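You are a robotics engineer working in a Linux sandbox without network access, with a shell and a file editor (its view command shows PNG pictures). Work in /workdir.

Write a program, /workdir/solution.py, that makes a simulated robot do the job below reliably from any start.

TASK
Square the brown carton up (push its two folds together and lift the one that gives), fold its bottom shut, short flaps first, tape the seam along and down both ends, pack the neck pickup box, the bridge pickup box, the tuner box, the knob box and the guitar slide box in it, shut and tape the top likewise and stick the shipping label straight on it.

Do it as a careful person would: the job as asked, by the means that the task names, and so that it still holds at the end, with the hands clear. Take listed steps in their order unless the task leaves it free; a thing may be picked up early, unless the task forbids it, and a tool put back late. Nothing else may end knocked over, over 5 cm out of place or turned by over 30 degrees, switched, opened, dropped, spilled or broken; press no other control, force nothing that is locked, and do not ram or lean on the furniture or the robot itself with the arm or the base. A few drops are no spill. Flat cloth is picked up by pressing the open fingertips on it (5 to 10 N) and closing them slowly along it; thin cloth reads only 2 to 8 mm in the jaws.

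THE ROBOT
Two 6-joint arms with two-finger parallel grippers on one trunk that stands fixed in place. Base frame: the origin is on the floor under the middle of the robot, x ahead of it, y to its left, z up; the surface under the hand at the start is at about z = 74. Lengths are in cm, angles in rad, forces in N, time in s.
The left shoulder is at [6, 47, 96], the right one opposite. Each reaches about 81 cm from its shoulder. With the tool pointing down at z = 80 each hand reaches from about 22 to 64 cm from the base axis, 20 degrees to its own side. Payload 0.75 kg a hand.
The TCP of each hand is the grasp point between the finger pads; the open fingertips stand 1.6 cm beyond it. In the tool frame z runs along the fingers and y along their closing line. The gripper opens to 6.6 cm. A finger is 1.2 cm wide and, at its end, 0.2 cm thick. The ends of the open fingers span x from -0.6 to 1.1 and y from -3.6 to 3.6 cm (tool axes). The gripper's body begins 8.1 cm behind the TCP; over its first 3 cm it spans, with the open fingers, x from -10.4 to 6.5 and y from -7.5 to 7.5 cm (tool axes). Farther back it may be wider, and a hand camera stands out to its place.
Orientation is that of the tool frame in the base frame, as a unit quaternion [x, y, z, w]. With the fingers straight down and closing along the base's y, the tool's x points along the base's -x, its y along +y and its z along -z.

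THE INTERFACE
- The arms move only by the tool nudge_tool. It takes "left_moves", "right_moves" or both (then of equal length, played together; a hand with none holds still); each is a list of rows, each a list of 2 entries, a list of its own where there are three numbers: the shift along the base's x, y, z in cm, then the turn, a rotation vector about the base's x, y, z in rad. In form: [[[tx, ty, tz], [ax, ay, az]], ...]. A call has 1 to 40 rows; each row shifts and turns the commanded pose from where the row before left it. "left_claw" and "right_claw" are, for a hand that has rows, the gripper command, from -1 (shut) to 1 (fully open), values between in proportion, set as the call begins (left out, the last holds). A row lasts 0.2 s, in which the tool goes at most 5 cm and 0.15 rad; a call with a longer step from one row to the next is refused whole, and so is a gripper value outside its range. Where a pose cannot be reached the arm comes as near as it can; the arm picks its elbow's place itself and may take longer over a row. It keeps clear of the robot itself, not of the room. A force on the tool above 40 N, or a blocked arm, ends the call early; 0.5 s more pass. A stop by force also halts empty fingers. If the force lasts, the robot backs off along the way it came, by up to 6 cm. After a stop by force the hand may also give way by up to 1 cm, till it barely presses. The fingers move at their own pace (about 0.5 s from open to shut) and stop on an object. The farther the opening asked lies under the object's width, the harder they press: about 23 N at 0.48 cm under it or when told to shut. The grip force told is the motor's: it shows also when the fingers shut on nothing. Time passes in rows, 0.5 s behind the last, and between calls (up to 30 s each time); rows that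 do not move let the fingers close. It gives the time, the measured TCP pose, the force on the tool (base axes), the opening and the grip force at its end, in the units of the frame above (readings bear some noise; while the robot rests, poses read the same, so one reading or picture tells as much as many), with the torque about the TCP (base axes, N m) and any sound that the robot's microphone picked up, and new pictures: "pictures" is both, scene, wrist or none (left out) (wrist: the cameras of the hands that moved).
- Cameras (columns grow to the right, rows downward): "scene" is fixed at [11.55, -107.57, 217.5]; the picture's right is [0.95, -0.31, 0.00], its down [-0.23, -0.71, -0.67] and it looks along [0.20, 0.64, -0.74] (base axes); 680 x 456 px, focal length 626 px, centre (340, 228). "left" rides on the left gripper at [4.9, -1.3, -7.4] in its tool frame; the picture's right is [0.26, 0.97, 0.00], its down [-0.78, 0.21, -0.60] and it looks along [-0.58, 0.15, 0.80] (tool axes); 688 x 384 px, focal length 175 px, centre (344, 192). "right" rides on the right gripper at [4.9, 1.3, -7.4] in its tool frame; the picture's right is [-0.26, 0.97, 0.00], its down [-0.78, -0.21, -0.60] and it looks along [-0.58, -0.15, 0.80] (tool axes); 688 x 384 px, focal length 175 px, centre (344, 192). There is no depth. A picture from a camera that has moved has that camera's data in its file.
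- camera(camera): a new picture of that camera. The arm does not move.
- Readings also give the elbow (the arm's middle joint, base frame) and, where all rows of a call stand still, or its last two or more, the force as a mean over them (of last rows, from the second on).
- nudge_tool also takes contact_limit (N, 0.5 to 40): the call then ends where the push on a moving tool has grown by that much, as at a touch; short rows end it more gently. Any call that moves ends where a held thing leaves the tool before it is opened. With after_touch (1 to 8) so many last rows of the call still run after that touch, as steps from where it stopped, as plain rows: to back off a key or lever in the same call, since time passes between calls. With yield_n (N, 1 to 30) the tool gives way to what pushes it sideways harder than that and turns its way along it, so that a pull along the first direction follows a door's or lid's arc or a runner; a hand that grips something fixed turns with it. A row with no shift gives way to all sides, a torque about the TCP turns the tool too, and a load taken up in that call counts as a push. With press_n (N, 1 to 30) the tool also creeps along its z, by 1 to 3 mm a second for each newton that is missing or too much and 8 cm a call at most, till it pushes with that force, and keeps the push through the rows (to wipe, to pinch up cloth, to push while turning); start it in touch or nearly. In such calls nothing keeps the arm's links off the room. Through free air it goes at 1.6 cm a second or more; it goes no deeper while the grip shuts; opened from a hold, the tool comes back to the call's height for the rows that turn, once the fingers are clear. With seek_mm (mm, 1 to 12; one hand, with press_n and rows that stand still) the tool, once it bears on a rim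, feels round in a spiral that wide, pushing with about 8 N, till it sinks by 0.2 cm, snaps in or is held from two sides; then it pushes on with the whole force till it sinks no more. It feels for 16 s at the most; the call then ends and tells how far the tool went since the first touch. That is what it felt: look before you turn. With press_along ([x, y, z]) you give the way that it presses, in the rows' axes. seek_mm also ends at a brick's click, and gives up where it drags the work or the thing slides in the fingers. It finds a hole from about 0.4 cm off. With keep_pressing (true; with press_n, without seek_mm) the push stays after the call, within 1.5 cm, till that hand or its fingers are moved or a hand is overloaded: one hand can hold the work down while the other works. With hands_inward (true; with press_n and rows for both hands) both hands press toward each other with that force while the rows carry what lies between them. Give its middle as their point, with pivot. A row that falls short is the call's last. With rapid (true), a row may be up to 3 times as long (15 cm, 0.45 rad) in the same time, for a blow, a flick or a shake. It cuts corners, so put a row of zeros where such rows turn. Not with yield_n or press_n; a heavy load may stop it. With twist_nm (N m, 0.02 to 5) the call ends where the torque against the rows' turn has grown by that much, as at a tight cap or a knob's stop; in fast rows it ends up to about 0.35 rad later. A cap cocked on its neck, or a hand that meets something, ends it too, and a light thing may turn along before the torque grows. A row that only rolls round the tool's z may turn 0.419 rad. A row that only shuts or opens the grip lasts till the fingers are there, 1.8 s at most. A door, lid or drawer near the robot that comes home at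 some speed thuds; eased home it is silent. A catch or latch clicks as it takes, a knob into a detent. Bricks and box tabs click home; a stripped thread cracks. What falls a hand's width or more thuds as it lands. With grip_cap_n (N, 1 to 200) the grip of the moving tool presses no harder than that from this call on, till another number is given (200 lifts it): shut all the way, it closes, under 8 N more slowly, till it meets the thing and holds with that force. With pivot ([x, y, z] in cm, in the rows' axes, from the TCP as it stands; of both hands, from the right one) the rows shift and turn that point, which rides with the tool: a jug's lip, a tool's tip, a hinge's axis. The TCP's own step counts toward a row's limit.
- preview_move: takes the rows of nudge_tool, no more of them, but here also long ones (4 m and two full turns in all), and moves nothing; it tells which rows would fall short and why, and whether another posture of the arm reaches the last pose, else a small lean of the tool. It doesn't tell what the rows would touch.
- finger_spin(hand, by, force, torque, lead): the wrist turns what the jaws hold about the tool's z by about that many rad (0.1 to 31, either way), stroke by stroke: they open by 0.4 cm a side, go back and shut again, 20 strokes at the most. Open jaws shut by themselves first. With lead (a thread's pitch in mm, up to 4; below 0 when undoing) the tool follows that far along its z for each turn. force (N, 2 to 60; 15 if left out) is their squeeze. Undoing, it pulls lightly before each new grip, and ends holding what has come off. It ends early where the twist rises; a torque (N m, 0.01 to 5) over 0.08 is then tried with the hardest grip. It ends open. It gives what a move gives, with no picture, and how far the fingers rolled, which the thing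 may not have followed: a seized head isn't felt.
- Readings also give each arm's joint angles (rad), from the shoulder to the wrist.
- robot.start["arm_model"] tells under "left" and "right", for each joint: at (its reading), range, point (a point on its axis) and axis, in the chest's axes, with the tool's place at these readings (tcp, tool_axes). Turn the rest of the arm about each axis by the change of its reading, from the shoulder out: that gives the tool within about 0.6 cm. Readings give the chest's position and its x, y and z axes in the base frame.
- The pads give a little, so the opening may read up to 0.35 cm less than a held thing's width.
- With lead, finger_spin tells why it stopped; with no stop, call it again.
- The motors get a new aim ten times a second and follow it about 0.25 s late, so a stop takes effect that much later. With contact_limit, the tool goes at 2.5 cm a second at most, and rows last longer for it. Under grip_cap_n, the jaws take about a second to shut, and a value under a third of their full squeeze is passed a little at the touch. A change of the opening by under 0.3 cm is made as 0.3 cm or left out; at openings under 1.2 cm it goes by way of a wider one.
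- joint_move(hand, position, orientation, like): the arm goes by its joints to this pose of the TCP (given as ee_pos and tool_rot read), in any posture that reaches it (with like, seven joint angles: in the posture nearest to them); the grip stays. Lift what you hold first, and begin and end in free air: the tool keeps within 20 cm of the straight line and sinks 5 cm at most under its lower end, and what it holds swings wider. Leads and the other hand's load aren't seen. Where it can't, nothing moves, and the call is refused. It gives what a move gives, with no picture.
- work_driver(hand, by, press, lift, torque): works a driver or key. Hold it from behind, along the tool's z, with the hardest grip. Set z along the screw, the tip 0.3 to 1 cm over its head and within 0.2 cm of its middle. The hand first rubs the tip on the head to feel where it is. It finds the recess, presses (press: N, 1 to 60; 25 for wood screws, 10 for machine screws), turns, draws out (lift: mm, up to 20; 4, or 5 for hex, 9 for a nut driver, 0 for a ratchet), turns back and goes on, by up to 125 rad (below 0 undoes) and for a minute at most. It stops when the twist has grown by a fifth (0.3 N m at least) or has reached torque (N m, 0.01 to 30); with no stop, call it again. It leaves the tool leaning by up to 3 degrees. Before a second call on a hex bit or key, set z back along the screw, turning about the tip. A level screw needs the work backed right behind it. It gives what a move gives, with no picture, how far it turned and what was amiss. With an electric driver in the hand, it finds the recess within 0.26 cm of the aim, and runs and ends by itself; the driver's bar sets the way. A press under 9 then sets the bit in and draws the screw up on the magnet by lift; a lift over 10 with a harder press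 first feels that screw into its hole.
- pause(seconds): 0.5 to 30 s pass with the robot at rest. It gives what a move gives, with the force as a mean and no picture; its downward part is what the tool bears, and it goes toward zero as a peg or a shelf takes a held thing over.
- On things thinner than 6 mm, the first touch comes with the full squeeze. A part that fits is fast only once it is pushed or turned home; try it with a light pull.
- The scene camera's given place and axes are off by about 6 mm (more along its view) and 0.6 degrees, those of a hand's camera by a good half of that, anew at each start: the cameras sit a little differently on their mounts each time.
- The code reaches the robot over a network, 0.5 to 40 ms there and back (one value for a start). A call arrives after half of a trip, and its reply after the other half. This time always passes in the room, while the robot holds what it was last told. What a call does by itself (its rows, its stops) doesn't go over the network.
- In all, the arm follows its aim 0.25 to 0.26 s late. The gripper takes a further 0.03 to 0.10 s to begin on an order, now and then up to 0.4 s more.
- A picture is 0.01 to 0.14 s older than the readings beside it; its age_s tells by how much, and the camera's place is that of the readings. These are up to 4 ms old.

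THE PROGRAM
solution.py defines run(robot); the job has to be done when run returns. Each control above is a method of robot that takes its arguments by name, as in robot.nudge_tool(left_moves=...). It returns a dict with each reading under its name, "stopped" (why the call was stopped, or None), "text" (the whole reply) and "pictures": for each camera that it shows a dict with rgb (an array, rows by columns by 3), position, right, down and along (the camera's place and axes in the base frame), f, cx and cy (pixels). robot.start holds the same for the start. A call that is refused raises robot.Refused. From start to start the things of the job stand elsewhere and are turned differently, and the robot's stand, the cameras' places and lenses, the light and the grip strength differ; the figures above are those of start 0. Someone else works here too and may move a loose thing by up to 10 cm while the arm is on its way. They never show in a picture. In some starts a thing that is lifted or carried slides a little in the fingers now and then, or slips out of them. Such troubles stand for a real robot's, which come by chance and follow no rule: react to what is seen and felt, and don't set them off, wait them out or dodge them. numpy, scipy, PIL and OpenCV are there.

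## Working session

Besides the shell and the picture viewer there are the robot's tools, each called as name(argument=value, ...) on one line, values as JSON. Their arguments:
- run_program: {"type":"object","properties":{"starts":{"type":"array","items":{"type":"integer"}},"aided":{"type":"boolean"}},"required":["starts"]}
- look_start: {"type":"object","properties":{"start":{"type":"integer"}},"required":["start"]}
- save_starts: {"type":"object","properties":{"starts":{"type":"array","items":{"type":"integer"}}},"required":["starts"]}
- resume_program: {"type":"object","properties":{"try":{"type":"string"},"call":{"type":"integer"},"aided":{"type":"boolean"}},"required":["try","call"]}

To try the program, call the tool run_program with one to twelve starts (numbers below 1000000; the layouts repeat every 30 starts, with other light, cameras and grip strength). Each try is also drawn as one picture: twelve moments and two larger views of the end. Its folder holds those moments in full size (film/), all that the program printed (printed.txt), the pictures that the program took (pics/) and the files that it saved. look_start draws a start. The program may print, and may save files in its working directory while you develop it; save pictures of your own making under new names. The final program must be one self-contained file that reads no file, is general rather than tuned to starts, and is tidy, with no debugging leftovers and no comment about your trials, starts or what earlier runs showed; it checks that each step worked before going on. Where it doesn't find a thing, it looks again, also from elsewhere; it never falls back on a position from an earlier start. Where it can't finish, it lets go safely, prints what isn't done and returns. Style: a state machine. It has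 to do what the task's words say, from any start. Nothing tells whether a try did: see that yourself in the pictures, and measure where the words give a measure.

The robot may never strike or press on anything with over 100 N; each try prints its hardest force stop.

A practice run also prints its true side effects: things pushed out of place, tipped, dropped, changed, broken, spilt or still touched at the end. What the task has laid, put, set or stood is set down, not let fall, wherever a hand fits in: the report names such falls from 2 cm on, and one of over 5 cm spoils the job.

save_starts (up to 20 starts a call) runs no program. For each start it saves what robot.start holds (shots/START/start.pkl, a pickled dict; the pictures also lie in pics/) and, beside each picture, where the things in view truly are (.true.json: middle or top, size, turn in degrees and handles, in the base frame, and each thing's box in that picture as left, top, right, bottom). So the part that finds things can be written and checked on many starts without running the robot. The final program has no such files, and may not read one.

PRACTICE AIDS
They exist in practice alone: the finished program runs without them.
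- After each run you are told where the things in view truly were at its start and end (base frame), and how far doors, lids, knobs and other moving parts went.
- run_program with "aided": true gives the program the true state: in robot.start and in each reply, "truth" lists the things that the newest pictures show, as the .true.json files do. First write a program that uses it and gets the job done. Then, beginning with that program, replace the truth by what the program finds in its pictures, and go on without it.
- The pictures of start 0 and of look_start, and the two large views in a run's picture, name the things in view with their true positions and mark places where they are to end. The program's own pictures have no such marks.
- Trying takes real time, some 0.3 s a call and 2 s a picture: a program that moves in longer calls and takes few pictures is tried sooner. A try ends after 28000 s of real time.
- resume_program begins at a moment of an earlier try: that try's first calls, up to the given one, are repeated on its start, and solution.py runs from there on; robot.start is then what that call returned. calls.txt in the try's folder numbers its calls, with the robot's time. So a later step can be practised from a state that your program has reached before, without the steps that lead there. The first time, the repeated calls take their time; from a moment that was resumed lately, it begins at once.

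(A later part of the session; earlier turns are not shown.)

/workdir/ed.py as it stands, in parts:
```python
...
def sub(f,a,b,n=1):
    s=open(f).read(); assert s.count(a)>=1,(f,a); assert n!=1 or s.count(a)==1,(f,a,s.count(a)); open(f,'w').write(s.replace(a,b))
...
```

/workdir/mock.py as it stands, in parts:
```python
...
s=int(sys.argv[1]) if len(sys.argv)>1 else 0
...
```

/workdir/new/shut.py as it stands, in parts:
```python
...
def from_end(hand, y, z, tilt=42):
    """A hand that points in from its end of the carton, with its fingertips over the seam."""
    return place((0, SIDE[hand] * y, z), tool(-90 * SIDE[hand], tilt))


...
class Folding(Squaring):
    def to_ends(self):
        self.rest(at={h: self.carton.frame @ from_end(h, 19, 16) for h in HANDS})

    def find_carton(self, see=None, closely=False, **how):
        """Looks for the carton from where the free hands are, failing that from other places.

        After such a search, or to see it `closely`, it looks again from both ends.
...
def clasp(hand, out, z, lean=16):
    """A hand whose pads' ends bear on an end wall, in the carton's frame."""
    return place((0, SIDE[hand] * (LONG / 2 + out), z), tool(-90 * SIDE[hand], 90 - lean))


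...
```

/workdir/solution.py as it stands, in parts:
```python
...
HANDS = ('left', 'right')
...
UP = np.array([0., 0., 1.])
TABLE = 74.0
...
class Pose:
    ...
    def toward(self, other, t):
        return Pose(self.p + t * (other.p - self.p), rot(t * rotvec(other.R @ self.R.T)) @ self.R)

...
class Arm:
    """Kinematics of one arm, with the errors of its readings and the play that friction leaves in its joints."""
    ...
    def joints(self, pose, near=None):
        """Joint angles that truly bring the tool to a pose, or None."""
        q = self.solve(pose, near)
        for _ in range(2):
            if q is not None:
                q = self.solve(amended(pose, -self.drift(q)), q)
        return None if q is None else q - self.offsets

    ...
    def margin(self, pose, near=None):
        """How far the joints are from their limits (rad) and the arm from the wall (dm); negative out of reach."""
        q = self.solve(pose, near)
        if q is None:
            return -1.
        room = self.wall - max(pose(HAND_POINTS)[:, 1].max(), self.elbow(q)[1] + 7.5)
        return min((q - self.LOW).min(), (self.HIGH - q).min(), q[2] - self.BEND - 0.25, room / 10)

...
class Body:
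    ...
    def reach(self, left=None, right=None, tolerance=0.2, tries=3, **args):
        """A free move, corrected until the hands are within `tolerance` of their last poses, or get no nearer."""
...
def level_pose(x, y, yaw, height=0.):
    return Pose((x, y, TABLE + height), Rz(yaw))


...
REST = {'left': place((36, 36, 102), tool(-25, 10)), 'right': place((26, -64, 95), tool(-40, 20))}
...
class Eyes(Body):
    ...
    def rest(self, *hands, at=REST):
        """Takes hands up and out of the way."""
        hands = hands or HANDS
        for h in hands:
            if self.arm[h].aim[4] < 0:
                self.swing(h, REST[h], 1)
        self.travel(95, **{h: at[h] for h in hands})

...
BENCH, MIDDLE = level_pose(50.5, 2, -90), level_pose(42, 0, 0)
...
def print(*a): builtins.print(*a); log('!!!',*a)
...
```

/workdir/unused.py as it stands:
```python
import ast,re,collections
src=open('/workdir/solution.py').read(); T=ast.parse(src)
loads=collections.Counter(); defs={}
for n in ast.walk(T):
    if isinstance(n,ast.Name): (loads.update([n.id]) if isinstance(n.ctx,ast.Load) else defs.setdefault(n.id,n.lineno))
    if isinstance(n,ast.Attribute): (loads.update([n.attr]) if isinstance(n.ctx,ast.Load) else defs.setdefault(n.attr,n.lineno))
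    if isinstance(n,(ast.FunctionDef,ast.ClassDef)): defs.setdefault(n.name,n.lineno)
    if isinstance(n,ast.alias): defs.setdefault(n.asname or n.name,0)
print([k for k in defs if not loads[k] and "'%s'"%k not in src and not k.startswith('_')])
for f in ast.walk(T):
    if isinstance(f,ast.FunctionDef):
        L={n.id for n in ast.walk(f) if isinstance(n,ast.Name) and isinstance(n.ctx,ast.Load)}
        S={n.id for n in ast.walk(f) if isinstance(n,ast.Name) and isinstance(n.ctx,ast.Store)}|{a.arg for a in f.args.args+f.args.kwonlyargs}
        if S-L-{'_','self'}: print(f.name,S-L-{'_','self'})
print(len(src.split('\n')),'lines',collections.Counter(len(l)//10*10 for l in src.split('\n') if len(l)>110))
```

```bash
cd /workdir && sed -n 150,444p new/core.py
```

```text
    HIGH = vec(3.054, 1.2217, 3.106, 3.054, 2.199, 3.054)

    def __init__(self, name):
        self.name = name
        self.shoulder = vec(6, 47 * SIDE[name], 96)
        self.signs = vec(-1, 1, 1, -1, 1, -1) if name == 'left' else np.ones(6)
        self.offsets, self.postures, self.drifts = np.zeros(6), np.zeros((0, 6)), np.zeros((0, 6))
        self.q = self.aim = self.sent = self.side = self.width = None
        self.wall = np.inf

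    def read(self, reply):
        told = np.delete(reply[self.name + '_joint angles'], 2) * self.signs
        pose = Pose(reply[self.name + '_ee_pos'], Rotation.from_quat(reply[self.name + '_tool_rot']).as_matrix())
        q = self.solve(pose, told)
        self.q = told if q is None else q
        self.width = reply[self.name + '_grip_width']

    @property
    def pose(self):
        return self.forward(self.q)

    @property
    def goal(self):
        return self.forward(self.aim)

    def elbow(self, q):
        a = q[1] + self.BEND
        return self.shoulder + self.UPPER * vec(np.sin(a) * np.cos(q[0]), np.sin(a) * np.sin(q[0]), np.cos(a))

    def nominal(self, q):
        """The tool's pose as the robot reads it at these joint angles."""
        fore = rot([0, 0, q[0]]) @ rot([0, q[1] + q[2], 0])
        R = fore @ rot([0, 0, q[3]]) @ rot([0, q[4], 0]) @ rot([0, 0, q[5]])
        return Pose(self.elbow(q) + self.FORE * fore[:, 2] + self.HAND * R[:, 2], R)

    def solve(self, pose, near=None):
        """Joint angles that read as a pose (the wrist posture closest to `near`), or None."""
        w = pose.p - self.HAND * pose.R[:, 2] - self.shoulder
        c = (w @ w - self.UPPER ** 2 - self.FORE ** 2) / (2 * self.UPPER * self.FORE)
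        if abs(c) > 1.1:
            return None
        yaw, e = np.arctan2(w[1], w[0]), np.arccos(np.clip(c, -1, .985))
        a = np.arctan2(np.hypot(w[0], w[1]), w[2]) - np.arctan2(self.FORE * np.sin(e), self.UPPER + self.FORE * np.cos(e))
        M = (rot([0, 0, yaw]) @ rot([0, a + e, 0])).T @ pose.R
        q = vec(yaw, a - self.BEND, e + self.BEND, np.arctan2(M[1, 2], M[0, 2]),
                np.arccos(np.clip(M[2, 2], -1, 1)), np.arctan2(M[2, 1], -M[2, 0]))
        if near is None:
            return q
        return min((near + wrap(x - near, 2 * np.pi) for x in (q, self.flipped(q))), key=lambda x: np.abs(x - near).sum())

    @staticmethod
    def flipped(q):
        """The posture with the same pose and the wrist bent the other way."""
        return wrap(q * [1, 1, 1, 1, -1, 1] + [0, 0, 0, np.pi, 0, np.pi], 2 * np.pi)

    def drift(self, q):
        return kinship(q, self.postures)[0] @ self.drifts

    def forward(self, q):
        """Where the tool truly is at these joint angles, as far as the cameras have shown."""
        return amended(self.nominal(q + self.offsets), self.drift(q))

    def joints(self, pose, near=None):
        """Joint angles that truly bring the tool to a pose, or None."""
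        q = self.solve(pose, near)
        for _ in range(2):
            if q is not None:
                q = self.solve(amended(pose, -self.drift(q)), q)
        return None if q is None else q - self.offsets

    def jacobian(self, q):
        """Shift (cm) and turn (degrees) of the fingertips per degree of each joint."""
        here, there = self.nominal(q), [self.nominal(q + np.radians(.01) * e) for e in np.eye(6)]
        return 100 * np.array([np.r_[p(TIP) - here(TIP), np.degrees(rotvec(p.R @ here.R.T))] for p in there]).T

    def margin(self, pose, near=None):
        """How far the joints are from their limits (rad) and the arm from the wall (dm); negative out of reach."""
        q = self.solve(pose, near)
        if q is None:
            return -1.
        room = self.wall - max(pose(HAND_POINTS)[:, 1].max(), self.elbow(q)[1] + 7.5)
        return min((q - self.LOW).min(), (self.HIGH - q).min(), q[2] - self.BEND - 0.25, room / 10)

    def off_wall(self, pose):
        return pose - vec(0, max(0, pose(HAND_POINTS)[:, 1].max() + .7 - self.wall), 0)

    def raised(self, pose, height):
        """The pose with its fingertips lifted to `height`, or as far as the arm reaches."""
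        pose, lifts = self.off_wall(pose), np.linspace(max(0, height - pose(TIP)[2]), 0, 5)
        return next((pose + UP * z for z in lifts if self.margin(pose + UP * z) > 0), pose)

    def fingers(self):
        """The corners of either finger, in the tool frame."""
        sections = (.7, .7, .35, 1.7), (1.9, 1.4, 4, -3), (2.3, 1.6, 4.5, -6.5)
        return [[(.25 + x * half, side * (self.width / 2 + y), z) for inner, outer, thick, z in sections
                 for half, y in ((inner, -.1), (outer, thick)) for x in (-1, 1)] for side in (-1, 1)]

    def pieces(self):
        """The corners of the convex pieces that make up the arm."""
        pose, elbow, cube = self.pose, self.elbow(self.q), grid((-1, -1, -1), (1, 1, 1), 2)
        links = [(self.shoulder, elbow, 4.5), (elbow, pose(0, 0, -self.HAND), 3), (pose(0, 0, -self.HAND), pose(0, 0, -10), 3)]
        hand = self.fingers() + [grid((-3, -7.7, -11.5), (3, 7.7, -5.5), 2), grid((-11, -3, -14), (7.5, 3, -6.5), 2)]
        return [np.vstack([a + r * cube, b + r * cube]) for a, b, r in links] + [pose(points) for points in hand]

    def play(self, q):
        """Per joint: the sag under gravity and half the width of the friction band."""
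        a = np.sin(q[1] + self.BEND)
        return vec(0, 22 * a - 6, 4, 0, 2, 0) * 1e-3, vec(3, 7 + 9.5 * abs(a), 7, 3, 3, 3) * 1e-3

    def follow(self, poses):
        """The postures that take the tool through the poses."""
        postures = [self.aim]
        for pose in poses:
            q = self.joints(self.off_wall(pose), postures[-1])
            if q is None or max((self.LOW - q).max(), (q - self.HIGH).max()) > .15:
                raise Failed('the %s hand cannot reach %s' % (self.name, pose.p.round()))
            postures.append(np.clip(q, self.LOW + .04, self.HIGH - .04))
        return postures[1:]

    def rows(self, postures):
        """Rows that lead the tool through the postures, each joint led past its friction."""
        sag, band = self.play(self.q)
        anchor = self.aim
        side = np.clip((self.sent + sag - anchor) / band, -1, 1)
        last, rows = self.nominal(self.sent), []
        for q in postures:
            moved = np.abs(q - anchor) > 0.002
            side = np.where(moved, np.sign(q - anchor), side)
            anchor = np.where(moved, q, anchor)
            sag, band = self.play(q)
            self.sent = q - sag + side * band
            aim = self.nominal(self.sent)
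            aim = last.toward(aim, 1 / max(1, *np.divide(last.gap(aim), (4.9, .148))))
            rows.append([(aim.p - last.p).tolist(), rotvec(aim.R @ last.R.T).tolist()])
            last = aim
        self.aim, self.side = q, side
        return rows

    def relearn(self, before):
        """After a free move: explain the pose reached by the friction band alone."""
        sag, band = self.play(self.q)
        slid = (self.q - before) * self.side > 0.004
        inside = np.clip((self.sent + sag - self.q) / band, -0.8, 0.8)
        self.sent, self.aim = self.q - sag + band * np.where(slid, self.side, inside), self.q

    def bear(self, along, force):
        """After a press: the command lies beyond the friction band, in the pressing direction."""
        sag, band = self.play(self.q)
        torque = unit(along) @ self.jacobian(self.q)[:3] * np.degrees(.01) * force
        self.side = np.clip(torque / 0.5, -1, 1)
        self.sent, self.aim = self.q - sag + band * self.side, self.q

    def reset(self):
        self.sent, self.aim, self.side = self.q, self.q, np.zeros(6)


class Body:
    """Both arms, moved by target poses."""
    STILL = [[0, 0, 0], [0, 0, 0]]

    def __init__(self, robot):
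        self.robot = robot
        self.arm = {h: Arm(h) for h in HANDS}
        self.left, self.right = self.arm['left'], self.arm['right']
        self.take(robot.start)
        for arm in self.arm.values():
            arm.reset()

    def take(self, reply):
        self.reply = reply
        for arm in self.arm.values():
            arm.read(reply)
        return reply

    def nudge(self, **args):
        """One call of the tool; raises Failed where it was cut short."""
        self.take(self.robot.nudge_tool(**args))
        short = re.findall(r'short by ([\d.]+) cm and ([\d.]+) rad', self.reply['text'])
        why = self.reply['stopped'] or any(float(cm) > 2 or float(rad) > .1 for cm, rad in short) and 'a pose is out of reach'
        if why:
            for h in HANDS:
                if h + '_moves' in args:
                    self.arm[h].reset()
            raise (Slipped if 'left the tool' in why else Failed)(why)

    def move(self, left=None, right=None, step=2.5, turn=0.11, free=True, wait=0, holding=False, **args):
        """Goes through a pose or a list of poses per hand.

        With `free` false the hand may bear on something, and what it falls short is kept as a push.
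        """
        paths = {h: p if isinstance(p, list) else [p] for h, p in zip(HANDS, (left, right)) if p is not None}
        legs = max(map(len, paths.values()))
        paths = {h: [self.arm[h].goal] + p + p[-1:] * (legs - len(p)) for h, p in paths.items()}
        dense = {h: [] for h in paths}
        for i in range(legs):
            gaps = [p[i].gap(p[i + 1]) for p in paths.values()]
            n = int(np.ceil(max(max(d / step, a / turn, 1e-6) for d, a in gaps)))
            for h, p in paths.items():
                dense[h] += [p[i].toward(p[i + 1], (k + 1) / n) for k in range(n)]
        for h in dense:
            dense[h] = self.arm[h].follow(dense[h] + dense[h][-1:] * wait)
        done = 0
        while done < len(dense[h]):
            before = {h: self.arm[h].q for h in dense}
            try:
                self.nudge(**{h + '_moves': self.arm[h].rows(p[done:done + 40]) for h, p in dense.items()}, **args)
                done += 40
            except Slipped as why:
                if holding:
                    raise
                done += int(re.search(r'row (\d+)', str(why)).group(1))
        if free:
            for h in dense:
                self.arm[h].relearn(before[h])

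    def reach(self, left=None, right=None, tolerance=0.2, tries=3, **args):
        """A free move, corrected until the hands are within `tolerance` of their last poses, or get no nearer."""
        self.move(left, right, **args)
        ends = {h: p[-1] if isinstance(p, list) else p for h, p in zip(HANDS, (left, right)) if p is not None}
        last = dict.fromkeys(ends, np.inf)
        for _ in range(tries):
            off = {h: max(np.divide(self.arm[h].pose.gap(p), (tolerance, .025))) for h, p in ends.items()}
            ends, last = {h: p for h, p in ends.items() if 1 < off[h] < max(2, .8 * last[h])}, off
            if ends:
                self.move(**ends, holding=args.get('holding', False))

    def travel(self, height, left=None, right=None, **args):
        """Up to `height` (of the fingertips), across by the joints, and down to the poses."""
        paths = {}
        for h, end in zip(HANDS, (left, right)):
            if end is None:
                continue
            arm = self.arm[h]
            qa, qb = arm.joints(arm.raised(arm.goal, height), arm.q), arm.joints(arm.raised(end, height))
            if qa is None or qb is None:
                raise Failed('the %s hand cannot reach %s' % (h, end.p.round()))
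            across = [arm.forward(qa + (qb - qa) * t) for t in np.linspace(0, 1, 7)]
            paths[h] = [arm.raised(p, height) for p in across] + [end]
        self.move(step=4, turn=0.13, **paths, **args)

    def swing(self, hand, pose, bend, **args):
        """Goes by the joints to a pose, with the wrist bent down (1) or up (-1)."""
        arm = self.arm[hand]
        start, end = arm.aim, arm.solve(pose)
        end = end if end is None else arm.joints(pose, end if bend > 0 else arm.flipped(end))
        if end is None:
            raise Failed('the %s hand cannot reach %s' % (hand, pose.p.round()))
        if start[4] * end[4] < 0:
            before, after = (np.r_[(start + end)[:3] / 2, 0, side * .45, end[3] + end[5]] for side in (-bend, bend))
            self.sweep(hand, start, before, **args)
            goal = arm.nominal(after)
            turn, like = Rotation.from_matrix(goal.R).as_quat(), np.insert(after * arm.signs, 2, 0)
            self.take(self.robot.joint_move(hand=hand, position=goal.p.tolist(), orientation=turn.tolist(), like=like.tolist()))
            arm.reset()
            start = arm.q
        self.sweep(hand, start, end, **args)

    def sweep(self, hand, start, end, **args):
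        shares = np.linspace(0, 1, 2 + int(np.abs(end - start).max() / .35))[1:]
        self.move(**{hand: [self.arm[hand].forward(start + (end - start) * t) for t in shares]}, step=4, turn=.13, **args)

    def grip(self, wait=4, **claws):
        """Sets the openings (cm; 0 shuts) of the named hands, which stay where they are."""
        args = {k: claws.pop(k) for k in list(claws) if k not in HANDS}
        for h, width in claws.items():
            args[h + '_claw'] = claw(width)
            args[h + '_moves'] = [self.STILL] * wait
        self.nudge(**args)

    def clamp(self, hand, least, most, what):
        """Shuts a hand on a thing that is between so many cm wide."""
        self.grip(**{hand: 0}, wait=6)
        if not least < self.arm[hand].width < most:
            raise Failed('the %s hand did not get the %s' % (hand, what))

    def press(self, hand, force, along=-UP, rows=12, keep=False):
        """Creeps along a direction until the hand pushes with `force`; with `keep` it goes on pushing."""
        extra = {'keep_pressing': True} if keep else {}
        self.nudge(**{hand + '_moves': [self.STILL] * rows}, press_n=force, press_along=list(map(float, along)), **extra)
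        self.arm[hand].bear(along, force)

    def rub(self, hand, poses, force, along=-UP, keep=False, **args):
        """Goes through poses while pushing with `force` along a direction."""
        extra = {'keep_pressing': True} if keep else {}
        self.move(**{hand: poses}, free=False, press_n=force, press_along=list(map(float, along)), **extra, **args)
        self.arm[hand].bear(along, force)

    def feel(self, hand, part=TIP):
        """Touches what lies under a fingertip; gives the height above the table at which it is felt."""
        self.press(hand, 5)
        return self.arm[hand].pose(part)[2] - TABLE


def claw(width):
    return float(np.clip(width / 3.3 - 1, -1, 1))
```

run_program(starts=[128,135,130,133], aided=true)

```text
start 128: the program ran to its end; ended at 830 s after 510 calls; force stops 0; side effects: none; picture: runs/148_start128/film.png
truly, at the start (base frame, cm): brown carton middle [33.1, 14.1, 74.2], turned -93.0 degrees; neck pickup box middle [30.2, 41.0, 75.8], turned -123.0 degrees; brown carton inside top [28.6, 14.3, 82.3], turned -93.0 degrees; bridge pickup box middle [41.4, 40.6, 75.8], turned -59.0 degrees; tuner box middle [31.3, 54.5, 75.7], turned 59.0 degrees; knob box middle [42.5, 60.3, 75.3], turned 175.0 degrees; guitar slide box middle [43.2, -33.6, 75.5], turned -19.0 degrees; shipping label middle [51.9, 43.7, 81.5], turned -75.0 degrees; brown carton back wall middle [32.2, -1.9, 75.1], turned to 178.0 degrees (shut 90.0, open 0.0); brown carton back bottom flap middle [23.1, -1.4, 75.1], turned to 0.0 degrees (shut 90.0, open 0.0); brown carton back top flap middle [41.3, -2.4, 75.1], turned to 0.0 degrees (shut 90.0, open 0.0); brown carton front bottom flap middle [23.9, 14.6, 74.2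], turned to 0.0 degrees (shut 90.0, open 0.0); brown carton left wall middle [33.2, 17.1, 74.8], turned to 2.0 degrees (shut 90.0, open 0.0); brown carton left bottom flap middle [24.5, 17.5, 74.8], turned to 0.0 degrees (shut 90.0, open 0.0); brown carton front top flap middle [42.2, 13.6, 74.2], turned to 0.0 degrees (shut 90.0, open 0.0); brown carton left top flap middle [41.9, 16.6, 74.8], turned to 0.0 degrees (shut 90.0, open 0.0)
truly, at the end (base frame, cm): brown carton middle [49.4, 2.3, 79.2], turned -79.0 degrees; neck pickup box middle [43.9, -7.3, 76.5], turned -169.0 degrees; knob box middle [41.5, 4.3, 79.4], turned -167.0 degrees; shipping label middle [51.9, 43.7, 81.5], turned -75.0 degrees; brown carton right top flap middle [42.8, -6.4, 84.1], turned to 86.9 degrees (shut 90.0, open 0.0); brown carton left top flap middle [40.0, 7.6, 84.1], turned to 87.1 degrees (shut 90.0, open 0.0); brown carton right wall middle [43.6, -10.3, 79.2], turned to 89.7 degrees (shut 90.0, open 0.0); brown carton left wall middle [39.2, 11.6, 79.2], turned to 89.7 degrees (shut 90.0, open 0.0); brown carton front top flap middle [46.5, 1.7, 87.1], turned to 47.0 degrees (shut 90.0, open 0.0); brown carton back top flap middle [36.2, -0.5, 87.2], turned to 45.1 degrees (shut 90.0, open 0.0); brown carton back wall middle [33.4, -1.0, 79.2], turned to 90.3 degrees (shut 90.0, open 0.0); label feeder middle [54.4, 44.3, 77.7], turned -75.0 degrees; carton leaflet middle [74.3, 21.5, 87.3], turned -91.0 degrees
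truly, parts that move: brown carton back wall turns from 90 (shut) to 0 (open) degrees: 178 at the start, 45 to 178 on the way, 90.3 at the end; brown carton back bottom flap turns from 90 (shut) to 0 (open) degrees: 0 at the start, 0 to 90.3 on the way, 90 at the end; brown carton back top flap turns from 90 (shut) to 0 (open) degrees: 0 at the start, -90.7 to 90.3 on the way, 45.1 at the end; brown carton front bottom flap turns from 90 (shut) to 0 (open) degrees: 0 at the start, -0.1 to 90.3 on the way, 90 at the end; brown carton left wall turns from 90 (shut) to 0 (open) degrees: 2 at the start, 2 to 91.3 on the way, 89.7 at the end; brown carton left bottom flap turns from 90 (shut) to 0 (open) degrees: 0 at the start, -21.6 to 108 on the way, 89.7 at the end; brown carton front top flap turns from 90 (shut) to 0 (open) degrees: 0 at the start, -101.3 to 90.3 on the way, 47 at the end; brown carton left top flap turns from 90 (shut) to 0 (open) degrees: 0 at the start, -75.2 to 102.1 on the way, 87.1 at the end
tape_bottom: stopped in row 6 (right hand): the held thing left the tool; the commanded pose is now the measured one
turn_over: injected: stop while lowering
END tape_top {'tape_bottom': 1, 'turn_over': 1, 'pack_boxes': 0}

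start 135: the program ran to its end; ended at 834 s after 540 calls; force stops 0; side effects: none; picture: runs/148_start135/film.png
truly, at the start (base frame, cm): brown carton middle [43.2, 8.9, 74.2], turned -78.0 degrees; neck pickup box middle [34.9, 30.2, 75.8], turned -80.0 degrees; brown carton inside top [38.9, 8.0, 82.3], turned -78.0 degrees; bridge pickup box middle [45.3, 34.0, 75.8], turned -90.0 degrees; tuner box middle [53.3, 53.9, 75.7], turned 165.0 degrees; knob box middle [47.7, 44.8, 75.3], turned -101.0 degrees; guitar slide box middle [57.9, -41.3, 75.5], turned 153.0 degrees; shipping label middle [61.2, 36.4, 81.5], turned -70.0 degrees; brown carton back bottom flap middle [37.6, -8.6, 75.1], turned to 0.0 degrees (shut 90.0, open 0.0); brown carton front bottom flap middle [34.3, 7.0, 74.2], turned to 0.0 degrees (shut 90.0, open 0.0); brown carton left bottom flap middle [34.1, 10.0, 74.8], turned to 0.0 degrees (shut 90.0, open 0.0); brown carton right bottom flap middle [38.6, -11.5, 74.5], turned to -0.0 degrees (shut 90.0, open 0.0); label feeder middle [63.7, 37.3, 77.7], turned -70.0 degrees; brown carton back wall middle [46.5, -6.8, 75.1], turned to 178.0 degrees (shut 90.0, open 0.0); brown carton left wall middle [42.6, 11.8, 74.8], turned to 2.0 degrees (shut 90.0, open 0.0); brown carton right wall middle [47.1, -9.7, 74.5], turned to 2.0 degrees (shut 90.0, open 0.0)
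truly, at the end (base frame, cm): brown carton middle [52.2, -9.0, 79.2], turned -120.0 degrees; tuner box middle [48.7, -2.1, 76.4], turned 152.0 degrees; knob box middle [48.5, -2.3, 79.4], turned 153.0 degrees; guitar slide box middle [45.8, -6.5, 79.6], turned 152.0 degrees; shipping label middle [61.2, 36.4, 81.5], turned -70.0 degrees; red tape gun middle [52.0, -64.1, 76.9], turned -52.0 degrees; label feeder middle [63.7, 37.3, 77.7], turned -70.0 degrees; brown carton back top flap middle [38.1, -1.4, 88.4], turned to 5.5 degrees (shut 90.0, open 0.0); brown carton left top flap middle [49.0, 1.4, 85.9], turned to 61.0 degrees (shut 90.0, open 0.0); brown carton left wall middle [50.7, 4.6, 79.2], turned to 87.5 degrees (shut 90.0, open 0.0); brown carton back wall middle [37.8, -1.2, 79.2], turned to 92.5 degrees (shut 90.0, open 0.0)
truly, parts that move: brown carton back bottom flap turns from 90 (shut) to 0 (open) degrees: 0 at the start, -15.6 to 90.3 on the way, 90 at the end; brown carton front bottom flap turns from 90 (shut) to 0 (open) degrees: 0 at the start, -18.6 to 90.3 on the way, 90 at the end; brown carton left bottom flap turns from 90 (shut) to 0 (open) degrees: 0 at the start, -23.3 to 110.3 on the way, 89.7 at the end; brown carton right bottom flap turns from 90 (shut) to 0 (open) degrees: -0 at the start, -22.7 to 105.9 on the way, 89.7 at the end; brown carton back wall turns from 90 (shut) to 0 (open) degrees: 178 at the start, 45 to 178 on the way, 92.5 at the end; brown carton left wall turns from 90 (shut) to 0 (open) degrees: 2 at the start, 2 to 90.9 on the way, 87.5 at the end; brown carton right wall turns from 90 (shut) to 0 (open) degrees: 2 at the start, 2 to 135 on the way, 87.5 at the end; brown carton left top flap turns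 from 90 (shut) to 0 (open) degrees: 0 at the start, -73.6 to 112.3 on the way, 61 at the end
tape_bottom: stopped in row 4 (right hand): the held thing left the tool; the commanded pose is now the measured one
turn_over: injected: stop while lowering
fold_top: the flaps are not folded in
fold_top: the left hand cannot reach [55. 12. 97.]
fold_top: the left hand cannot reach [55. 12. 97.]
fold_top: the left hand cannot reach [55. 12. 97.]
END fold_top {'tape_bottom': 1, 'turn_over': 1, 'pack_boxes': 0, 'fold_top': 4}

start 130: the program ran to its end; ended at 770 s after 476 calls; force stops 0; side effects: none; picture: runs/148_start130/film.png
truly, at the start (base frame, cm): brown carton middle [43.8, 14.0, 74.2], turned -90.0 degrees; neck pickup box middle [29.9, 37.0, 75.8], turned -114.0 degrees; brown carton inside top [39.3, 14.0, 82.3], turned -90.0 degrees; bridge pickup box middle [61.4, 14.9, 75.8], turned -90.0 degrees; tuner box middle [39.9, 54.3, 75.7], turned 133.0 degrees; knob box middle [29.7, 52.6, 75.3], turned 87.0 degrees; guitar slide box middle [43.3, -41.9, 75.5], turned -77.0 degrees; shipping label middle [54.3, 38.0, 81.5], turned -90.0 degrees; brown carton back bottom flap middle [34.7, -2.0, 75.1], turned to 0.0 degrees (shut 90.0, open 0.0); label feeder middle [56.9, 38.0, 77.7], turned -90.0 degrees; brown carton back wall middle [43.8, -2.0, 75.1], turned to 178.0 degrees (shut 90.0, open 0.0); brown carton front bottom flap middle [34.7, 14.0, 74.2], turned to 0.0 degrees (shut 90.0, open 0.0); brown carton left bottom flap middle [35.0, 17.0, 74.8], turned to 0.0 degrees (shut 90.0, open 0.0); brown carton left wall middle [43.8, 17.0, 74.8], turned to 2.0 degrees (shut 90.0, open 0.0); brown carton back top flap middle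 [52.9, -2.0, 75.1], turned to 0.0 degrees (shut 90.0, open 0.0); brown carton left top flap middle [52.5, 17.0, 74.8], turned to 0.0 degrees (shut 90.0, open 0.0)
truly, at the end (base frame, cm): brown carton middle [48.4, 2.6, 79.2], turned -78.0 degrees; neck pickup box middle [43.4, -6.5, 76.5], turned -167.0 degrees; knob box middle [40.5, 4.7, 79.4], turned 102.0 degrees; guitar slide box middle [41.7, -0.4, 79.7], turned 12.0 degrees; shipping label middle [54.3, 38.0, 81.5], turned -90.0 degrees; brown carton right top flap middle [41.9, -6.1, 84.1], turned to 86.9 degrees (shut 90.0, open 0.0); brown carton left top flap middle [39.0, 7.8, 84.1], turned to 87.1 degrees (shut 90.0, open 0.0); brown carton right wall middle [42.7, -10.1, 79.2], turned to 89.7 degrees (shut 90.0, open 0.0); brown carton left wall middle [38.1, 11.8, 79.2], turned to 89.7 degrees (shut 90.0, open 0.0); brown carton front top flap middle [45.5, 2.0, 87.0], turned to 47.6 degrees (shut 90.0, open 0.0); brown carton back top flap middle [35.2, -0.3, 87.2], turned to 44.6 degrees (shut 90.0, open 0.0); brown carton left bottom flap middle [39.0, 7.8, 74.5], turned to 89.7 degrees (shut 90.0, open 0.0); brown carton back wall middle [32.4, -0.9, 79.2], turned to 90.3 degrees (shut 90.0, open 0.0); label feeder middle [56.9, 38.0, 77.7], turned -90.0 degrees; carton leaflet middle [80.7, 6.0, 87.3], turned -90.0 degrees
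truly, parts that move: brown carton back bottom flap turns from 90 (shut) to 0 (open) degrees: 0 at the start, 0 to 90.3 on the way, 90 at the end; brown carton back wall turns from 90 (shut) to 0 (open) degrees: 178 at the start, 45 to 178 on the way, 90.3 at the end; brown carton front bottom flap turns from 90 (shut) to 0 (open) degrees: 0 at the start, -0.1 to 90.3 on the way, 90 at the end; brown carton left bottom flap turns from 90 (shut) to 0 (open) degrees: 0 at the start, -22.9 to 108.6 on the way, 89.7 at the end; brown carton left wall turns from 90 (shut) to 0 (open) degrees: 2 at the start, 2 to 91.2 on the way, 89.7 at the end; brown carton back top flap turns from 90 (shut) to 0 (open) degrees: 0 at the start, -92.6 to 90.3 on the way, 44.6 at the end; brown carton left top flap turns from 90 (shut) to 0 (open) degrees: 0 at the start, -73.7 to 103.1 on the way, 87.1 at the end; brown carton right bottom flap turns from 90 (shut) to 0 (open) degrees: -0 at the start, -21.6 to 105.1 on the way, 89.7 at the end
turn_over: injected: stop while lowering
END tape_top {'turn_over': 1, 'pack_boxes': 0}

start 133: the program ran to its end; ended at 900 s after 570 calls; force stops 1, the hardest at 40 N; side effects: none; picture: runs/148_start133/film.png
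truly, at the start (base frame, cm): brown carton middle [39.8, 12.2, 74.2], turned -68.0 degrees; neck pickup box middle [36.7, 33.6, 75.8], turned 142.0 degrees; brown carton inside top [35.7, 10.6, 82.3], turned -68.0 degrees; bridge pickup box middle [64.9, 24.3, 75.8], turned -85.0 degrees; tuner box middle [44.2, 49.3, 75.7], turned -145.0 degrees; knob box middle [31.8, 54.3, 75.3], turned -176.0 degrees; guitar slide box middle [62.1, -40.9, 75.5], turned 134.0 degrees; shipping label middle [55.0, 39.7, 81.5], turned -83.0 degrees; brown carton back bottom flap middle [37.4, -6.0, 75.1], turned to 0.0 degrees (shut 90.0, open 0.0); label feeder middle [57.6, 40.0, 77.7], turned -83.0 degrees; brown carton front bottom flap middle [31.4, 8.8, 74.2], turned to 0.0 degrees (shut 90.0, open 0.0); brown carton left bottom flap middle [30.6, 11.8, 74.8], turned to 0.0 degrees (shut 90.0, open 0.0); brown carton right bottom flap middle [38.9, -8.6, 74.5], turned to -0.0 degrees (shut 90.0, open 0.0); brown carton back wall middle [45.9, -2.6, 75.1], turned to 178.0 degrees (shut 90.0, open 0.0); brown carton left wall middle [38.7, 15.0, 74.8], turned to 2.0 degrees (shut 90.0, open 0.0); brown carton left top flap middle [46.8, 18.3, 74.8], turned to 0.0 degrees (shut 90.0, open 0.0)
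truly, at the end (base frame, cm): brown carton middle [51.6, 0.9, 79.2], turned -90.0 degrees; neck pickup box middle [44.6, -7.5, 76.5], turned -178.0 degrees; knob box middle [44.1, 4.7, 79.4], turned -178.0 degrees; shipping label middle [55.0, 39.7, 81.5], turned -83.0 degrees; brown carton right top flap middle [43.4, -6.4, 84.1], turned to 88.1 degrees (shut 90.0, open 0.0); brown carton left top flap middle [43.5, 7.8, 84.0], turned to 88.2 degrees (shut 90.0, open 0.0); brown carton right wall middle [43.5, -10.5, 79.2], turned to 88.6 degrees (shut 90.0, open 0.0); brown carton left wall middle [43.3, 11.9, 79.2], turned to 88.6 degrees (shut 90.0, open 0.0); brown carton front top flap middle [48.5, 0.9, 86.9], turned to 49.9 degrees (shut 90.0, open 0.0); brown carton back top flap middle [38.2, 0.5, 87.1], turned to 47.1 degrees (shut 90.0, open 0.0); brown carton back wall middle [35.3, 0.4, 79.2], turned to 91.4 degrees (shut 90.0, open 0.0); label feeder middle [57.6, 40.0, 77.7], turned -83.0 degrees; carton leaflet middle [80.9, 0.9, 87.3], turned -88.0 degrees
truly, parts that move: brown carton back bottom flap turns from 90 (shut) to 0 (open) degrees: 0 at the start, 0 to 90.3 on the way, 90 at the end; brown carton front bottom flap turns from 90 (shut) to 0 (open) degrees: 0 at the start, -0.1 to 90.3 on the way, 90 at the end; brown carton left bottom flap turns from 90 (shut) to 0 (open) degrees: 0 at the start, -23.5 to 107.8 on the way, 89.7 at the end; brown carton right bottom flap turns from 90 (shut) to 0 (open) degrees: -0 at the start, -22.3 to 101.7 on the way, 89.7 at the end; brown carton back wall turns from 90 (shut) to 0 (open) degrees: 178 at the start, 45 to 178 on the way, 91.4 at the end; brown carton left wall turns from 90 (shut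) to 0 (open) degrees: 2 at the start, 2 to 135 on the way, 88.6 at the end; brown carton left top flap turns from 90 (shut) to 0 (open) degrees: 0 at the start, -78.2 to 112.3 on the way, 88.2 at the end; brown carton front top flap turns from 90 (shut) to 0 (open) degrees: 0 at the start, -96 to 90.3 on the way, 49.9 at the end
turn_over: injected: stop while lowering
fold_top: stopped in row 19 (left hand): the force on the tool passed its limit at 40 N (the readings are from after the stop); the commanded pose is now the measured one
END tape_top {'turn_over': 1, 'pack_boxes': 0, 'fold_top': 1}
```

```bash
cd /workdir; for s in 128 135 130 133; do echo "#### $s"; grep -n -E "=====|!!!|inject|STOP|at failure" runs/148_start$s/log.txt | cut -c1-220 | awk '/tape_bottom/{f=1} f'; done; echo; awk '/===== fold_top/{f=1} f' runs/148_start135/log.txt | cut -c1-200 | head -70
```

```text
#### 128
44:===== tape_bottom call 167 t 255.3 cpu 18
52:STOP 209 tape_seam:1798>take_gun:1200 stopped in row 6 (right hand): the held thing left the tool; the commanded pose is now the measured one
53:   at failure p93 [ 40.6 -17.1  87.1] y36.2 t0 w90 [90 90 90 90] ['tape_bottom:2061', 'tape_seam:1798', 'take_gun:1200', 'move:2255', 'move:355', 'nudge:333']
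54:!!! tape_bottom: stopped in row 6 (right hand): the held thing left the tool; the commanded pose is now the measured one
55:===== tape_bottom call 218 t 330.8 cpu 21
79:===== turn_over call 294 t 476.0 cpu 28
82:   at failure p128 [43.  -0.  81.3] y3.1 t2 w90 [0 -0 ? 1] ['turn_over:2070', 'flip:1685', 'carry:1672', 'move:2257']
83:!!! turn_over: injected: stop while lowering
84:===== turn_over call 325 t 534.9 cpu 29
87:===== open_top call 332 t 542.0 cpu 33
92:===== pack_boxes call 351 t 579.4 cpu 36
120:===== fold_top call 457 t 747.0 cpu 54
132:===== tape_top call 510 t 829.9 cpu 62
#### 135
40:===== tape_bottom call 147 t 222.2 cpu 15
48:STOP 192 tape_seam:1799>run_tape:1751 stopped in row 4 (right hand): the held thing left the tool; the commanded pose is now the measured one
49:   at failure p86 [ 40.8 -17.7  87.1] y36.8 t0 w90 [90 90 90 90] ['tape_bottom:2061', 'tape_seam:1799', 'run_tape:1751', 'move:2255', 'move:355', 'nudge:333']
50:!!! tape_bottom: stopped in row 4 (right hand): the held thing left the tool; the commanded pose is now the measured one
51:===== tape_bottom call 201 t 299.2 cpu 17
76:===== turn_over call 276 t 443.6 cpu 24
79:   at failure p121 [42.8 -0.2 81.4] y2.9 t2 w90 [1 0 -1 1] ['turn_over:2070', 'flip:1685', 'carry:1672', 'move:2257']
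80:!!! turn_over: injected: stop while lowering
81:===== turn_over call 310 t 504.6 cpu 25
84:===== open_top call 317 t 512.0 cpu 29
89:===== pack_boxes call 339 t 552.1 cpu 32
111:===== fold_top call 443 t 711.3 cpu 45
112:injected: no gather
117:STOP 462 fold_flaps:2045>pinch_near:1529 stopped in row 4 (left hand): the held thing left the tool; the commanded pose is now the measured one
124:   at failure p189 [45.  -5.1 79.2] y-30.6 t0 w88 [61 100 6 -47] ['fold_top:2094', 'fold_flaps:2049']
125:!!! fold_top: the flaps are not folded in
126:===== fold_top call 498 t 801.2 cpu 53
129:   at failure p195 [45.  -5.  79.2] y-30.6 t0 w88 [61 ? 6 ?] ['fold_top:2094', 'fold_flaps:2033', 'find_carton:1504', 'to_ends:1488', 'rest:1063', 'travel:385']
130:!!! fold_top: the left hand cannot reach [55. 12. 97.]
131:===== fold_top call 510 t 811.8 cpu 54
134:   at failure p201 [45.  -5.  79.2] y-30.6 t0 w88 [61 ? 6 ?] ['fold_top:2094', 'fold_flaps:2033', 'find_carton:1504', 'to_ends:1488', 'rest:1063', 'travel:385']
135:!!! fold_top: the left hand cannot reach [55. 12. 97.]
136:===== fold_top call 522 t 822.0 cpu 55
139:   at failure p207 [45.  -5.  79.2] y-30.6 t0 w88 [61 ? 6 ?] ['fold_top:2094', 'fold_flaps:2033', 'find_carton:1504', 'to_ends:1488', 'rest:1063', 'travel:385']
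140:!!! fold_top: the left hand cannot reach [55. 12. 97.]
141:===== fold_top call 534 t 832.7 cpu 56
144:   at failure p213 [45.  -5.  79.2] y-30.6 t0 w88 [61 ? 6 ?] ['fold_top:2094', 'fold_flaps:2033', 'find_carton:1504', 'to_ends:1488', 'rest:1063', 'travel:385']
145:!!! giving up: the left hand cannot reach [55. 12. 97.]
#### 130
43:===== tape_bottom call 166 t 247.0 cpu 17
68:===== turn_over call 262 t 425.6 cpu 22
71:   at failure p114 [42.3 -0.4 81.2] y2.9 t1 w90 [0 0 ? ?] ['turn_over:2070', 'flip:1685', 'carry:1672', 'move:2257']
72:!!! turn_over: injected: stop while lowering
73:===== turn_over call 293 t 485.9 cpu 23
76:===== open_top call 300 t 493.1 cpu 27
81:===== pack_boxes call 319 t 530.1 cpu 29
102:===== fold_top call 422 t 685.5 cpu 39
114:===== tape_top call 476 t 769.5 cpu 47
#### 133
44:===== tape_bottom call 157 t 232.5 cpu 15
68:===== turn_over call 252 t 408.5 cpu 20
71:   at failure p113 [42.8 -0.5 81.2] y2.8 t3 w90 [0 -0 ? 1] ['turn_over:2070', 'flip:1685', 'carry:1672', 'move:2257']
72:!!! turn_over: injected: stop while lowering
73:===== turn_over call 284 t 468.4 cpu 22
76:===== open_top call 291 t 475.1 cpu 25
81:===== pack_boxes call 314 t 515.8 cpu 27
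107:===== fold_top call 422 t 680.1 cpu 44
108:injected: no gather
113:STOP 441 fold_flaps:2045>pinch_near:1529 stopped in row 4 (left hand): the held thing left the tool; the commanded pose is now the measured one
119:STOP 463 fold_flaps:2047>fold_near:1564 stopped in row 19 (left hand): the force on the tool passed its limit at 40 N (the readings are from after the
120:   at failure p178 [43.7 -4.8 79.2] y-1.8 t0 w88 [69 116 13 -47] ['fold_top:2094', 'fold_flaps:2047', 'fold_near:1564', 'move:2255', 'move:355', 'nudge:333']
121:!!! fold_top: stopped in row 19 (left hand): the force on the tool passed its limit at 40 N (the readings are from after the stop); the commanded pose is now the measured one
122:===== fold_top call 472 t 762.6 cpu 50
147:===== tape_top call 570 t 899.6 cpu 66

===== fold_top call 443 t 711.3 cpu 45
injected: no gather
see find_carton:1500 #446 p169 lrs q0.42/422 m19 z4 box [40.3 -0.1  7.5] w90 [-35 -35   8  -7] d[0.1 0. ] -0.1 | true t0 w90 [-35 ? -44 -48] z0.0
see find_carton:1500 #446 p169 lrs q0.52/506 m38 z14 box [40.4 -0.1  7.5] w90 [-34 -35  -6 -48] d[0.1 0. ] -0.1 | true t0 w90 [-35 ? -44 -48] z0.0
see fold_shorts:1514 #451 p172 lrs q0.56/579 m62 z1 box [40.4 -0.3  7.3] w90 [-36 -34  -2 -49] d[ 0.1 -0.1] -0.3 | true t0 w90 [-35 -37 -44 -48] z-0.0
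see pinch_near:1523 #457 p175 lrs q0.56/659 m70 z2 box [40.5 -0.2  6.9] w90 [ 53  99  -5 -46] d[ 0.2 -0. ] -0.7 | true t0 w90 [50 100 -44 -48] z0.0
STOP 462 fold_flaps:2045>pinch_near:1529 stopped in row 4 (left hand): the held thing left the tool; the commanded pose is now the measured one
see pinch_near:1534 #468 p177 sr q0.51/354 m24 z16 box [39.6 -3.4 -4.8] w90 [ 86  84  55 -41] d[-0.1 -0.2] -0.7 | true t0 w89 [86 87 40 -48] z-0.1
see fold_far:1548 #474 p180 lrs q0.51/702 m61 z2 box [39.7 -3.4 -4.4] w90 [81 83 17 49] d[-0.1 -0.1] -0.2 | true t0 w89 [80 84 20 -48] z0.0
see fold_far:1557 #482 p183 lrs q0.61/347 m44 z3 box [40.2 -3.3 -5.6] w90 [88 88  7 92] d[ 0.2 -0.1] 0.3 | true t0 w89 [61 120 6 -48] z0.0
see fold_near:1568 #489 p186 lrs REJECT q0.16/566 m-33 z4 box [42.1 -2.8 -7.1] w90 [83 89 52 54] d[-3.   2.3] 23.6 | true t0 w88 [61 100 6 -47] z-0.0
see fold_near:1568 #489 p186 lrs q0.46/551 m33 z8 box [ 45.   -5.1 -30.1] w90 [87 99 46 43] d[-0.1 -0. ] 0.5 | true t0 w88 [61 100 6 -47] z-0.0
see fold_near:1568 #489 p186 lrs q0.56/583 m59 z9 box [ 45.1  -5.2 -30.4] w90 [ 84 100   5 -46] d[ 0.  -0.2] 0.2 | true t0 w88 [61 100 6 -47] z-0.0
   at failure p189 [45.  -5.1 79.2] y-30.6 t0 w88 [61 100 6 -47] ['fold_top:2094', 'fold_flaps:2049']
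!!! fold_top: the flaps are not folded in
===== fold_top call 498 t 801.2 cpu 53
see find_carton:1500 #501 p192 lrs q0.67/369 m56 z2 box [ 44.9  -5.2 -30.2] w90 [ 89 100   7 -50] d[-0.1 -0.2] 0.4 | true t0 w88 [61 ? 6 ?] z-0.1
see find_carton:1500 #501 p192 lrs q0.67/371 m56 z2 box [ 44.9  -5.3 -30.1] w90 [ 89 100   7 -50] d[-0.1 -0.2] 0.5 | true t0 w88 [61 ? 6 ?] z-0.1
   at failure p195 [45.  -5.  79.2] y-30.6 t0 w88 [61 ? 6 ?] ['fold_top:2094', 'fold_flaps:2033', 'find_carton:1504', 'to_ends:1488', 'rest:1063', 'travel:385']
!!! fold_top: the left hand cannot reach [55. 12. 97.]
===== fold_top call 510 t 811.8 cpu 54
see find_carton:1500 #513 p198 lrs q0.66/345 m52 z1 box [ 44.9  -5.2 -30.3] w90 [ 87 100   7 -50] d[-0.1 -0.2] 0.3 | true t0 w88 [61 ? 6 ?] z-0.1
see find_carton:1500 #513 p198 lrs q0.66/348 m52 z1 box [ 45.   -5.3 -30.4] w90 [ 87 100   7 -49] d[-0.1 -0.2] 0.1 | true t0 w88 [61 ? 6 ?] z-0.1
   at failure p201 [45.  -5.  79.2] y-30.6 t0 w88 [61 ? 6 ?] ['fold_top:2094', 'fold_flaps:2033', 'find_carton:1504', 'to_ends:1488', 'rest:1063', 'travel:385']
!!! fold_top: the left hand cannot reach [55. 12. 97.]
===== fold_top call 522 t 822.0 cpu 55
see find_carton:1500 #525 p204 lrs q0.66/340 m50 z1 box [ 45.   -5.3 -30.5] w90 [ 87 100   6 -49] d[-0.  -0.2] 0.0 | true t0 w88 [61 ? 6 ?] z-0.1
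see find_carton:1500 #525 p204 lrs q0.66/342 m51 z1 box [ 45.   -5.3 -30.6] w90 [ 89 100   6 -49] d[-0.  -0.3] -0.0 | true t0 w88 [61 ? 6 ?] z-0.1
   at failure p207 [45.  -5.  79.2] y-30.6 t0 w88 [61 ? 6 ?] ['fold_top:2094', 'fold_flaps:2033', 'find_carton:1504', 'to_ends:1488', 'rest:1063', 'travel:385']
!!! fold_top: the left hand cannot reach [55. 12. 97.]
===== fold_top call 534 t 832.7 cpu 56
see find_carton:1500 #537 p210 lrs q0.66/330 m50 z1 box [ 45.   -5.3 -30.7] w90 [ 88 100   6 -48] d[-0.  -0.3] -0.1 | true t0 w88 [61 ? 6 ?] z-0.0
see find_carton:1500 #537 p210 lrs q0.66/332 m49 z1 box [ 45.   -5.3 -30.6] w90 [ 88 100   6 -48] d[-0.  -0.3] -0.0 | true t0 w88 [61 ? 6 ?] z-0.1
   at failure p213 [45.  -5.  79.2] y-30.6 t0 w88 [61 ? 6 ?] ['fold_top:2094', 'fold_flaps:2033', 'find_carton:1504', 'to_ends:1488', 'rest:1063', 'travel:385']
!!! giving up: the left hand cannot reach [55. 12. 97.]
END fold_top 832.7 cpu 57 {'tape_bottom': 1, 'turn_over': 1, 'pack_boxes': 0, 'fold_top': 4}
```

```bash
cd /workdir && python3 - <<'E'
from ed import *
sub('shut.py','''    def to_ends(self):
        self.rest(at={h: self.carton.frame @ from_end(h, 19, 16) for h in HANDS})
''','''    def to_ends(self):
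        """Takes the hands to either end of the carton, or towards the middle of the table as far as they need to reach."""
        box = self.carton.frame
        ends = lambda h: [box.toward(MIDDLE + UP * (box.p[2] - TABLE), t) @ from_end(h, 19, 16) for t in (0, .5, 1)]
        self.rest(at={h: next((pose for pose in ends(h) if self.arm[h].joints(pose) is not None), REST[h]) for h in HANDS})
''')
E
grep -n "^MIDDLE\|^BENCH\|^PARK\|HAND, \|UPPER" new/*.py | head; ./b.sh done 3 && python3 mock.py 0 2>&1 | tail -2; ./b.sh final && python3 unused.py; awk 'length>130' solution.py
python3 - <<'E'
import sys; sys.path.insert(0,'/workdir')
import importlib.util
spec=importlib.util.spec_from_file_location('s','/workdir/solution.py'); s=importlib.util.module_from_spec(spec); spec.loader.exec_module(s)
import numpy as np
L,R=s.Arm('left'),s.Arm('right')
for (x,y,a) in [(45,-5,-30),(40,0,0),(43,-5,-15),(45,0,-15),(40,-10,-15),(40.5,-17.5,38),(31,-12,-13),(45,5,30)]:
    f=s.level_pose(x,y,a,s.ON_BOTTOM)
    print((x,y,a),[round(A.margin(f@s.from_end(A.name,19,16)),2) for A in (L,R)],[[round(A.margin(f@s.clasp(A.name,2.5,3.3,lean)+s.UP*u),2) for A in (L,R) for u in (0,7)] for lean in (16,30,45)])
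E
```

```text
new/core.py:148:    UPPER, FORE, HAND, BEND = 30.59, 30.0, 19.98, 0.1965
new/core.py:177:        return self.shoulder + self.UPPER * vec(np.sin(a) * np.cos(q[0]), np.sin(a) * np.sin(q[0]), np.cos(a))
new/core.py:188:        c = (w @ w - self.UPPER ** 2 - self.FORE ** 2) / (2 * self.UPPER * self.FORE)
new/core.py:192:        a = np.arctan2(np.hypot(w[0], w[1]), w[2]) - np.arctan2(self.FORE * np.sin(e), self.UPPER + self.FORE * np.cos(e))
new/handle.py:5:PARK = Pose((52, -64, TABLE + 2.9), Rz(-50))
new/square.py:5:BENCH, MIDDLE = level_pose(50.5, 2, -90), level_pose(42, 0, 0)
END done {'square_up': 1, 'turn_over': 1, 'pack_boxes': 0}
mock ok 432 calls 981 s
[]
2125 lines Counter({110: 83, 120: 65, 130: 3})
(45, -5, -30) [-1.0, np.float64(0.81)] [[np.float64(-0.19), np.float64(-0.08), np.float64(-0.01), np.float64(0.15)], [np.float64(-0.08), np.float64(-0.07), np.float64(0.15), np.float64(0.46)], [np.float64(0.03), np.float64(-0.08), np.float64(0.65), np.float64(0.85)]]
(40, 0, 0) [np.float64(1.09), np.float64(1.09)] [[np.float64(0.37), np.float64(0.56), np.float64(0.37), np.float64(0.56)], [np.float64(0.6), np.float64(0.84), np.float64(0.6), np.float64(0.84)], [np.float64(0.77), np.float64(0.92), np.float64(0.77), np.float64(0.92)]]
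(43, -5, -15) [np.float64(0.68), np.float64(0.95)] [[np.float64(0.29), np.float64(0.45), np.float64(0.16), np.float64(0.37)], [np.float64(0.39), np.float64(0.53), np.float64(0.39), np.float64(0.7)], [np.float64(0.46), np.float64(0.58), np.float64(0.87), np.float64(0.96)]]
(45, 0, -15) [np.float64(0.67), np.float64(1.09)] [[np.float64(0.29), np.float64(0.44), np.float64(0.23), np.float64(0.42)], [np.float64(0.39), np.float64(0.53), np.float64(0.48), np.float64(0.77)], [np.float64(0.47), np.float64(0.59), np.float64(0.8), np.float64(0.97)]]
(40, -10, -15) [np.float64(0.69), np.float64(0.81)] [[np.float64(0.31), np.float64(0.46), np.float64(0.06), np.float64(0.31)], [np.float64(0.4), np.float64(0.54), np.float64(0.29), np.float64(0.63)], [np.float64(0.46), np.float64(0.57), np.float64(0.72), np.float64(0.78)]]
(40.5, -17.5, 38) [np.float64(0.97), np.float64(0.29)] [[np.float64(0.14), np.float64(0.25), np.float64(0.1), np.float64(0.21)], [np.float64(0.4), np.float64(0.75), np.float64(0.25), np.float64(0.35)], [np.float64(0.62), np.float64(0.75), np.float64(0.39), np.float64(0.5)]]
(31, -12, -13) [np.float64(0.93), np.float64(0.56)] [[np.float64(0.47), np.float64(0.65), np.float64(0.02), np.float64(0.16)], [np.float64(0.57), np.float64(0.74), np.float64(0.06), np.float64(0.39)], [np.float64(0.64), np.float64(0.77), np.float64(0.43), np.float64(0.5)]]
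(45, 5, 30) [np.float64(0.81), -1.0] [[np.float64(-0.01), np.float64(0.15), np.float64(-0.19), np.float64(-0.08)], [np.float64(0.15), np.float64(0.46), np.float64(-0.08), np.float64(-0.07)], [np.float64(0.65), np.float64(0.85), np.float64(0.03), np.float64(-0.08)]]
```

```bash
cd /workdir && cp solution.py solution_149.py && rm -rf new_149 && cp -r new new_149
```

```text
(no output)
```

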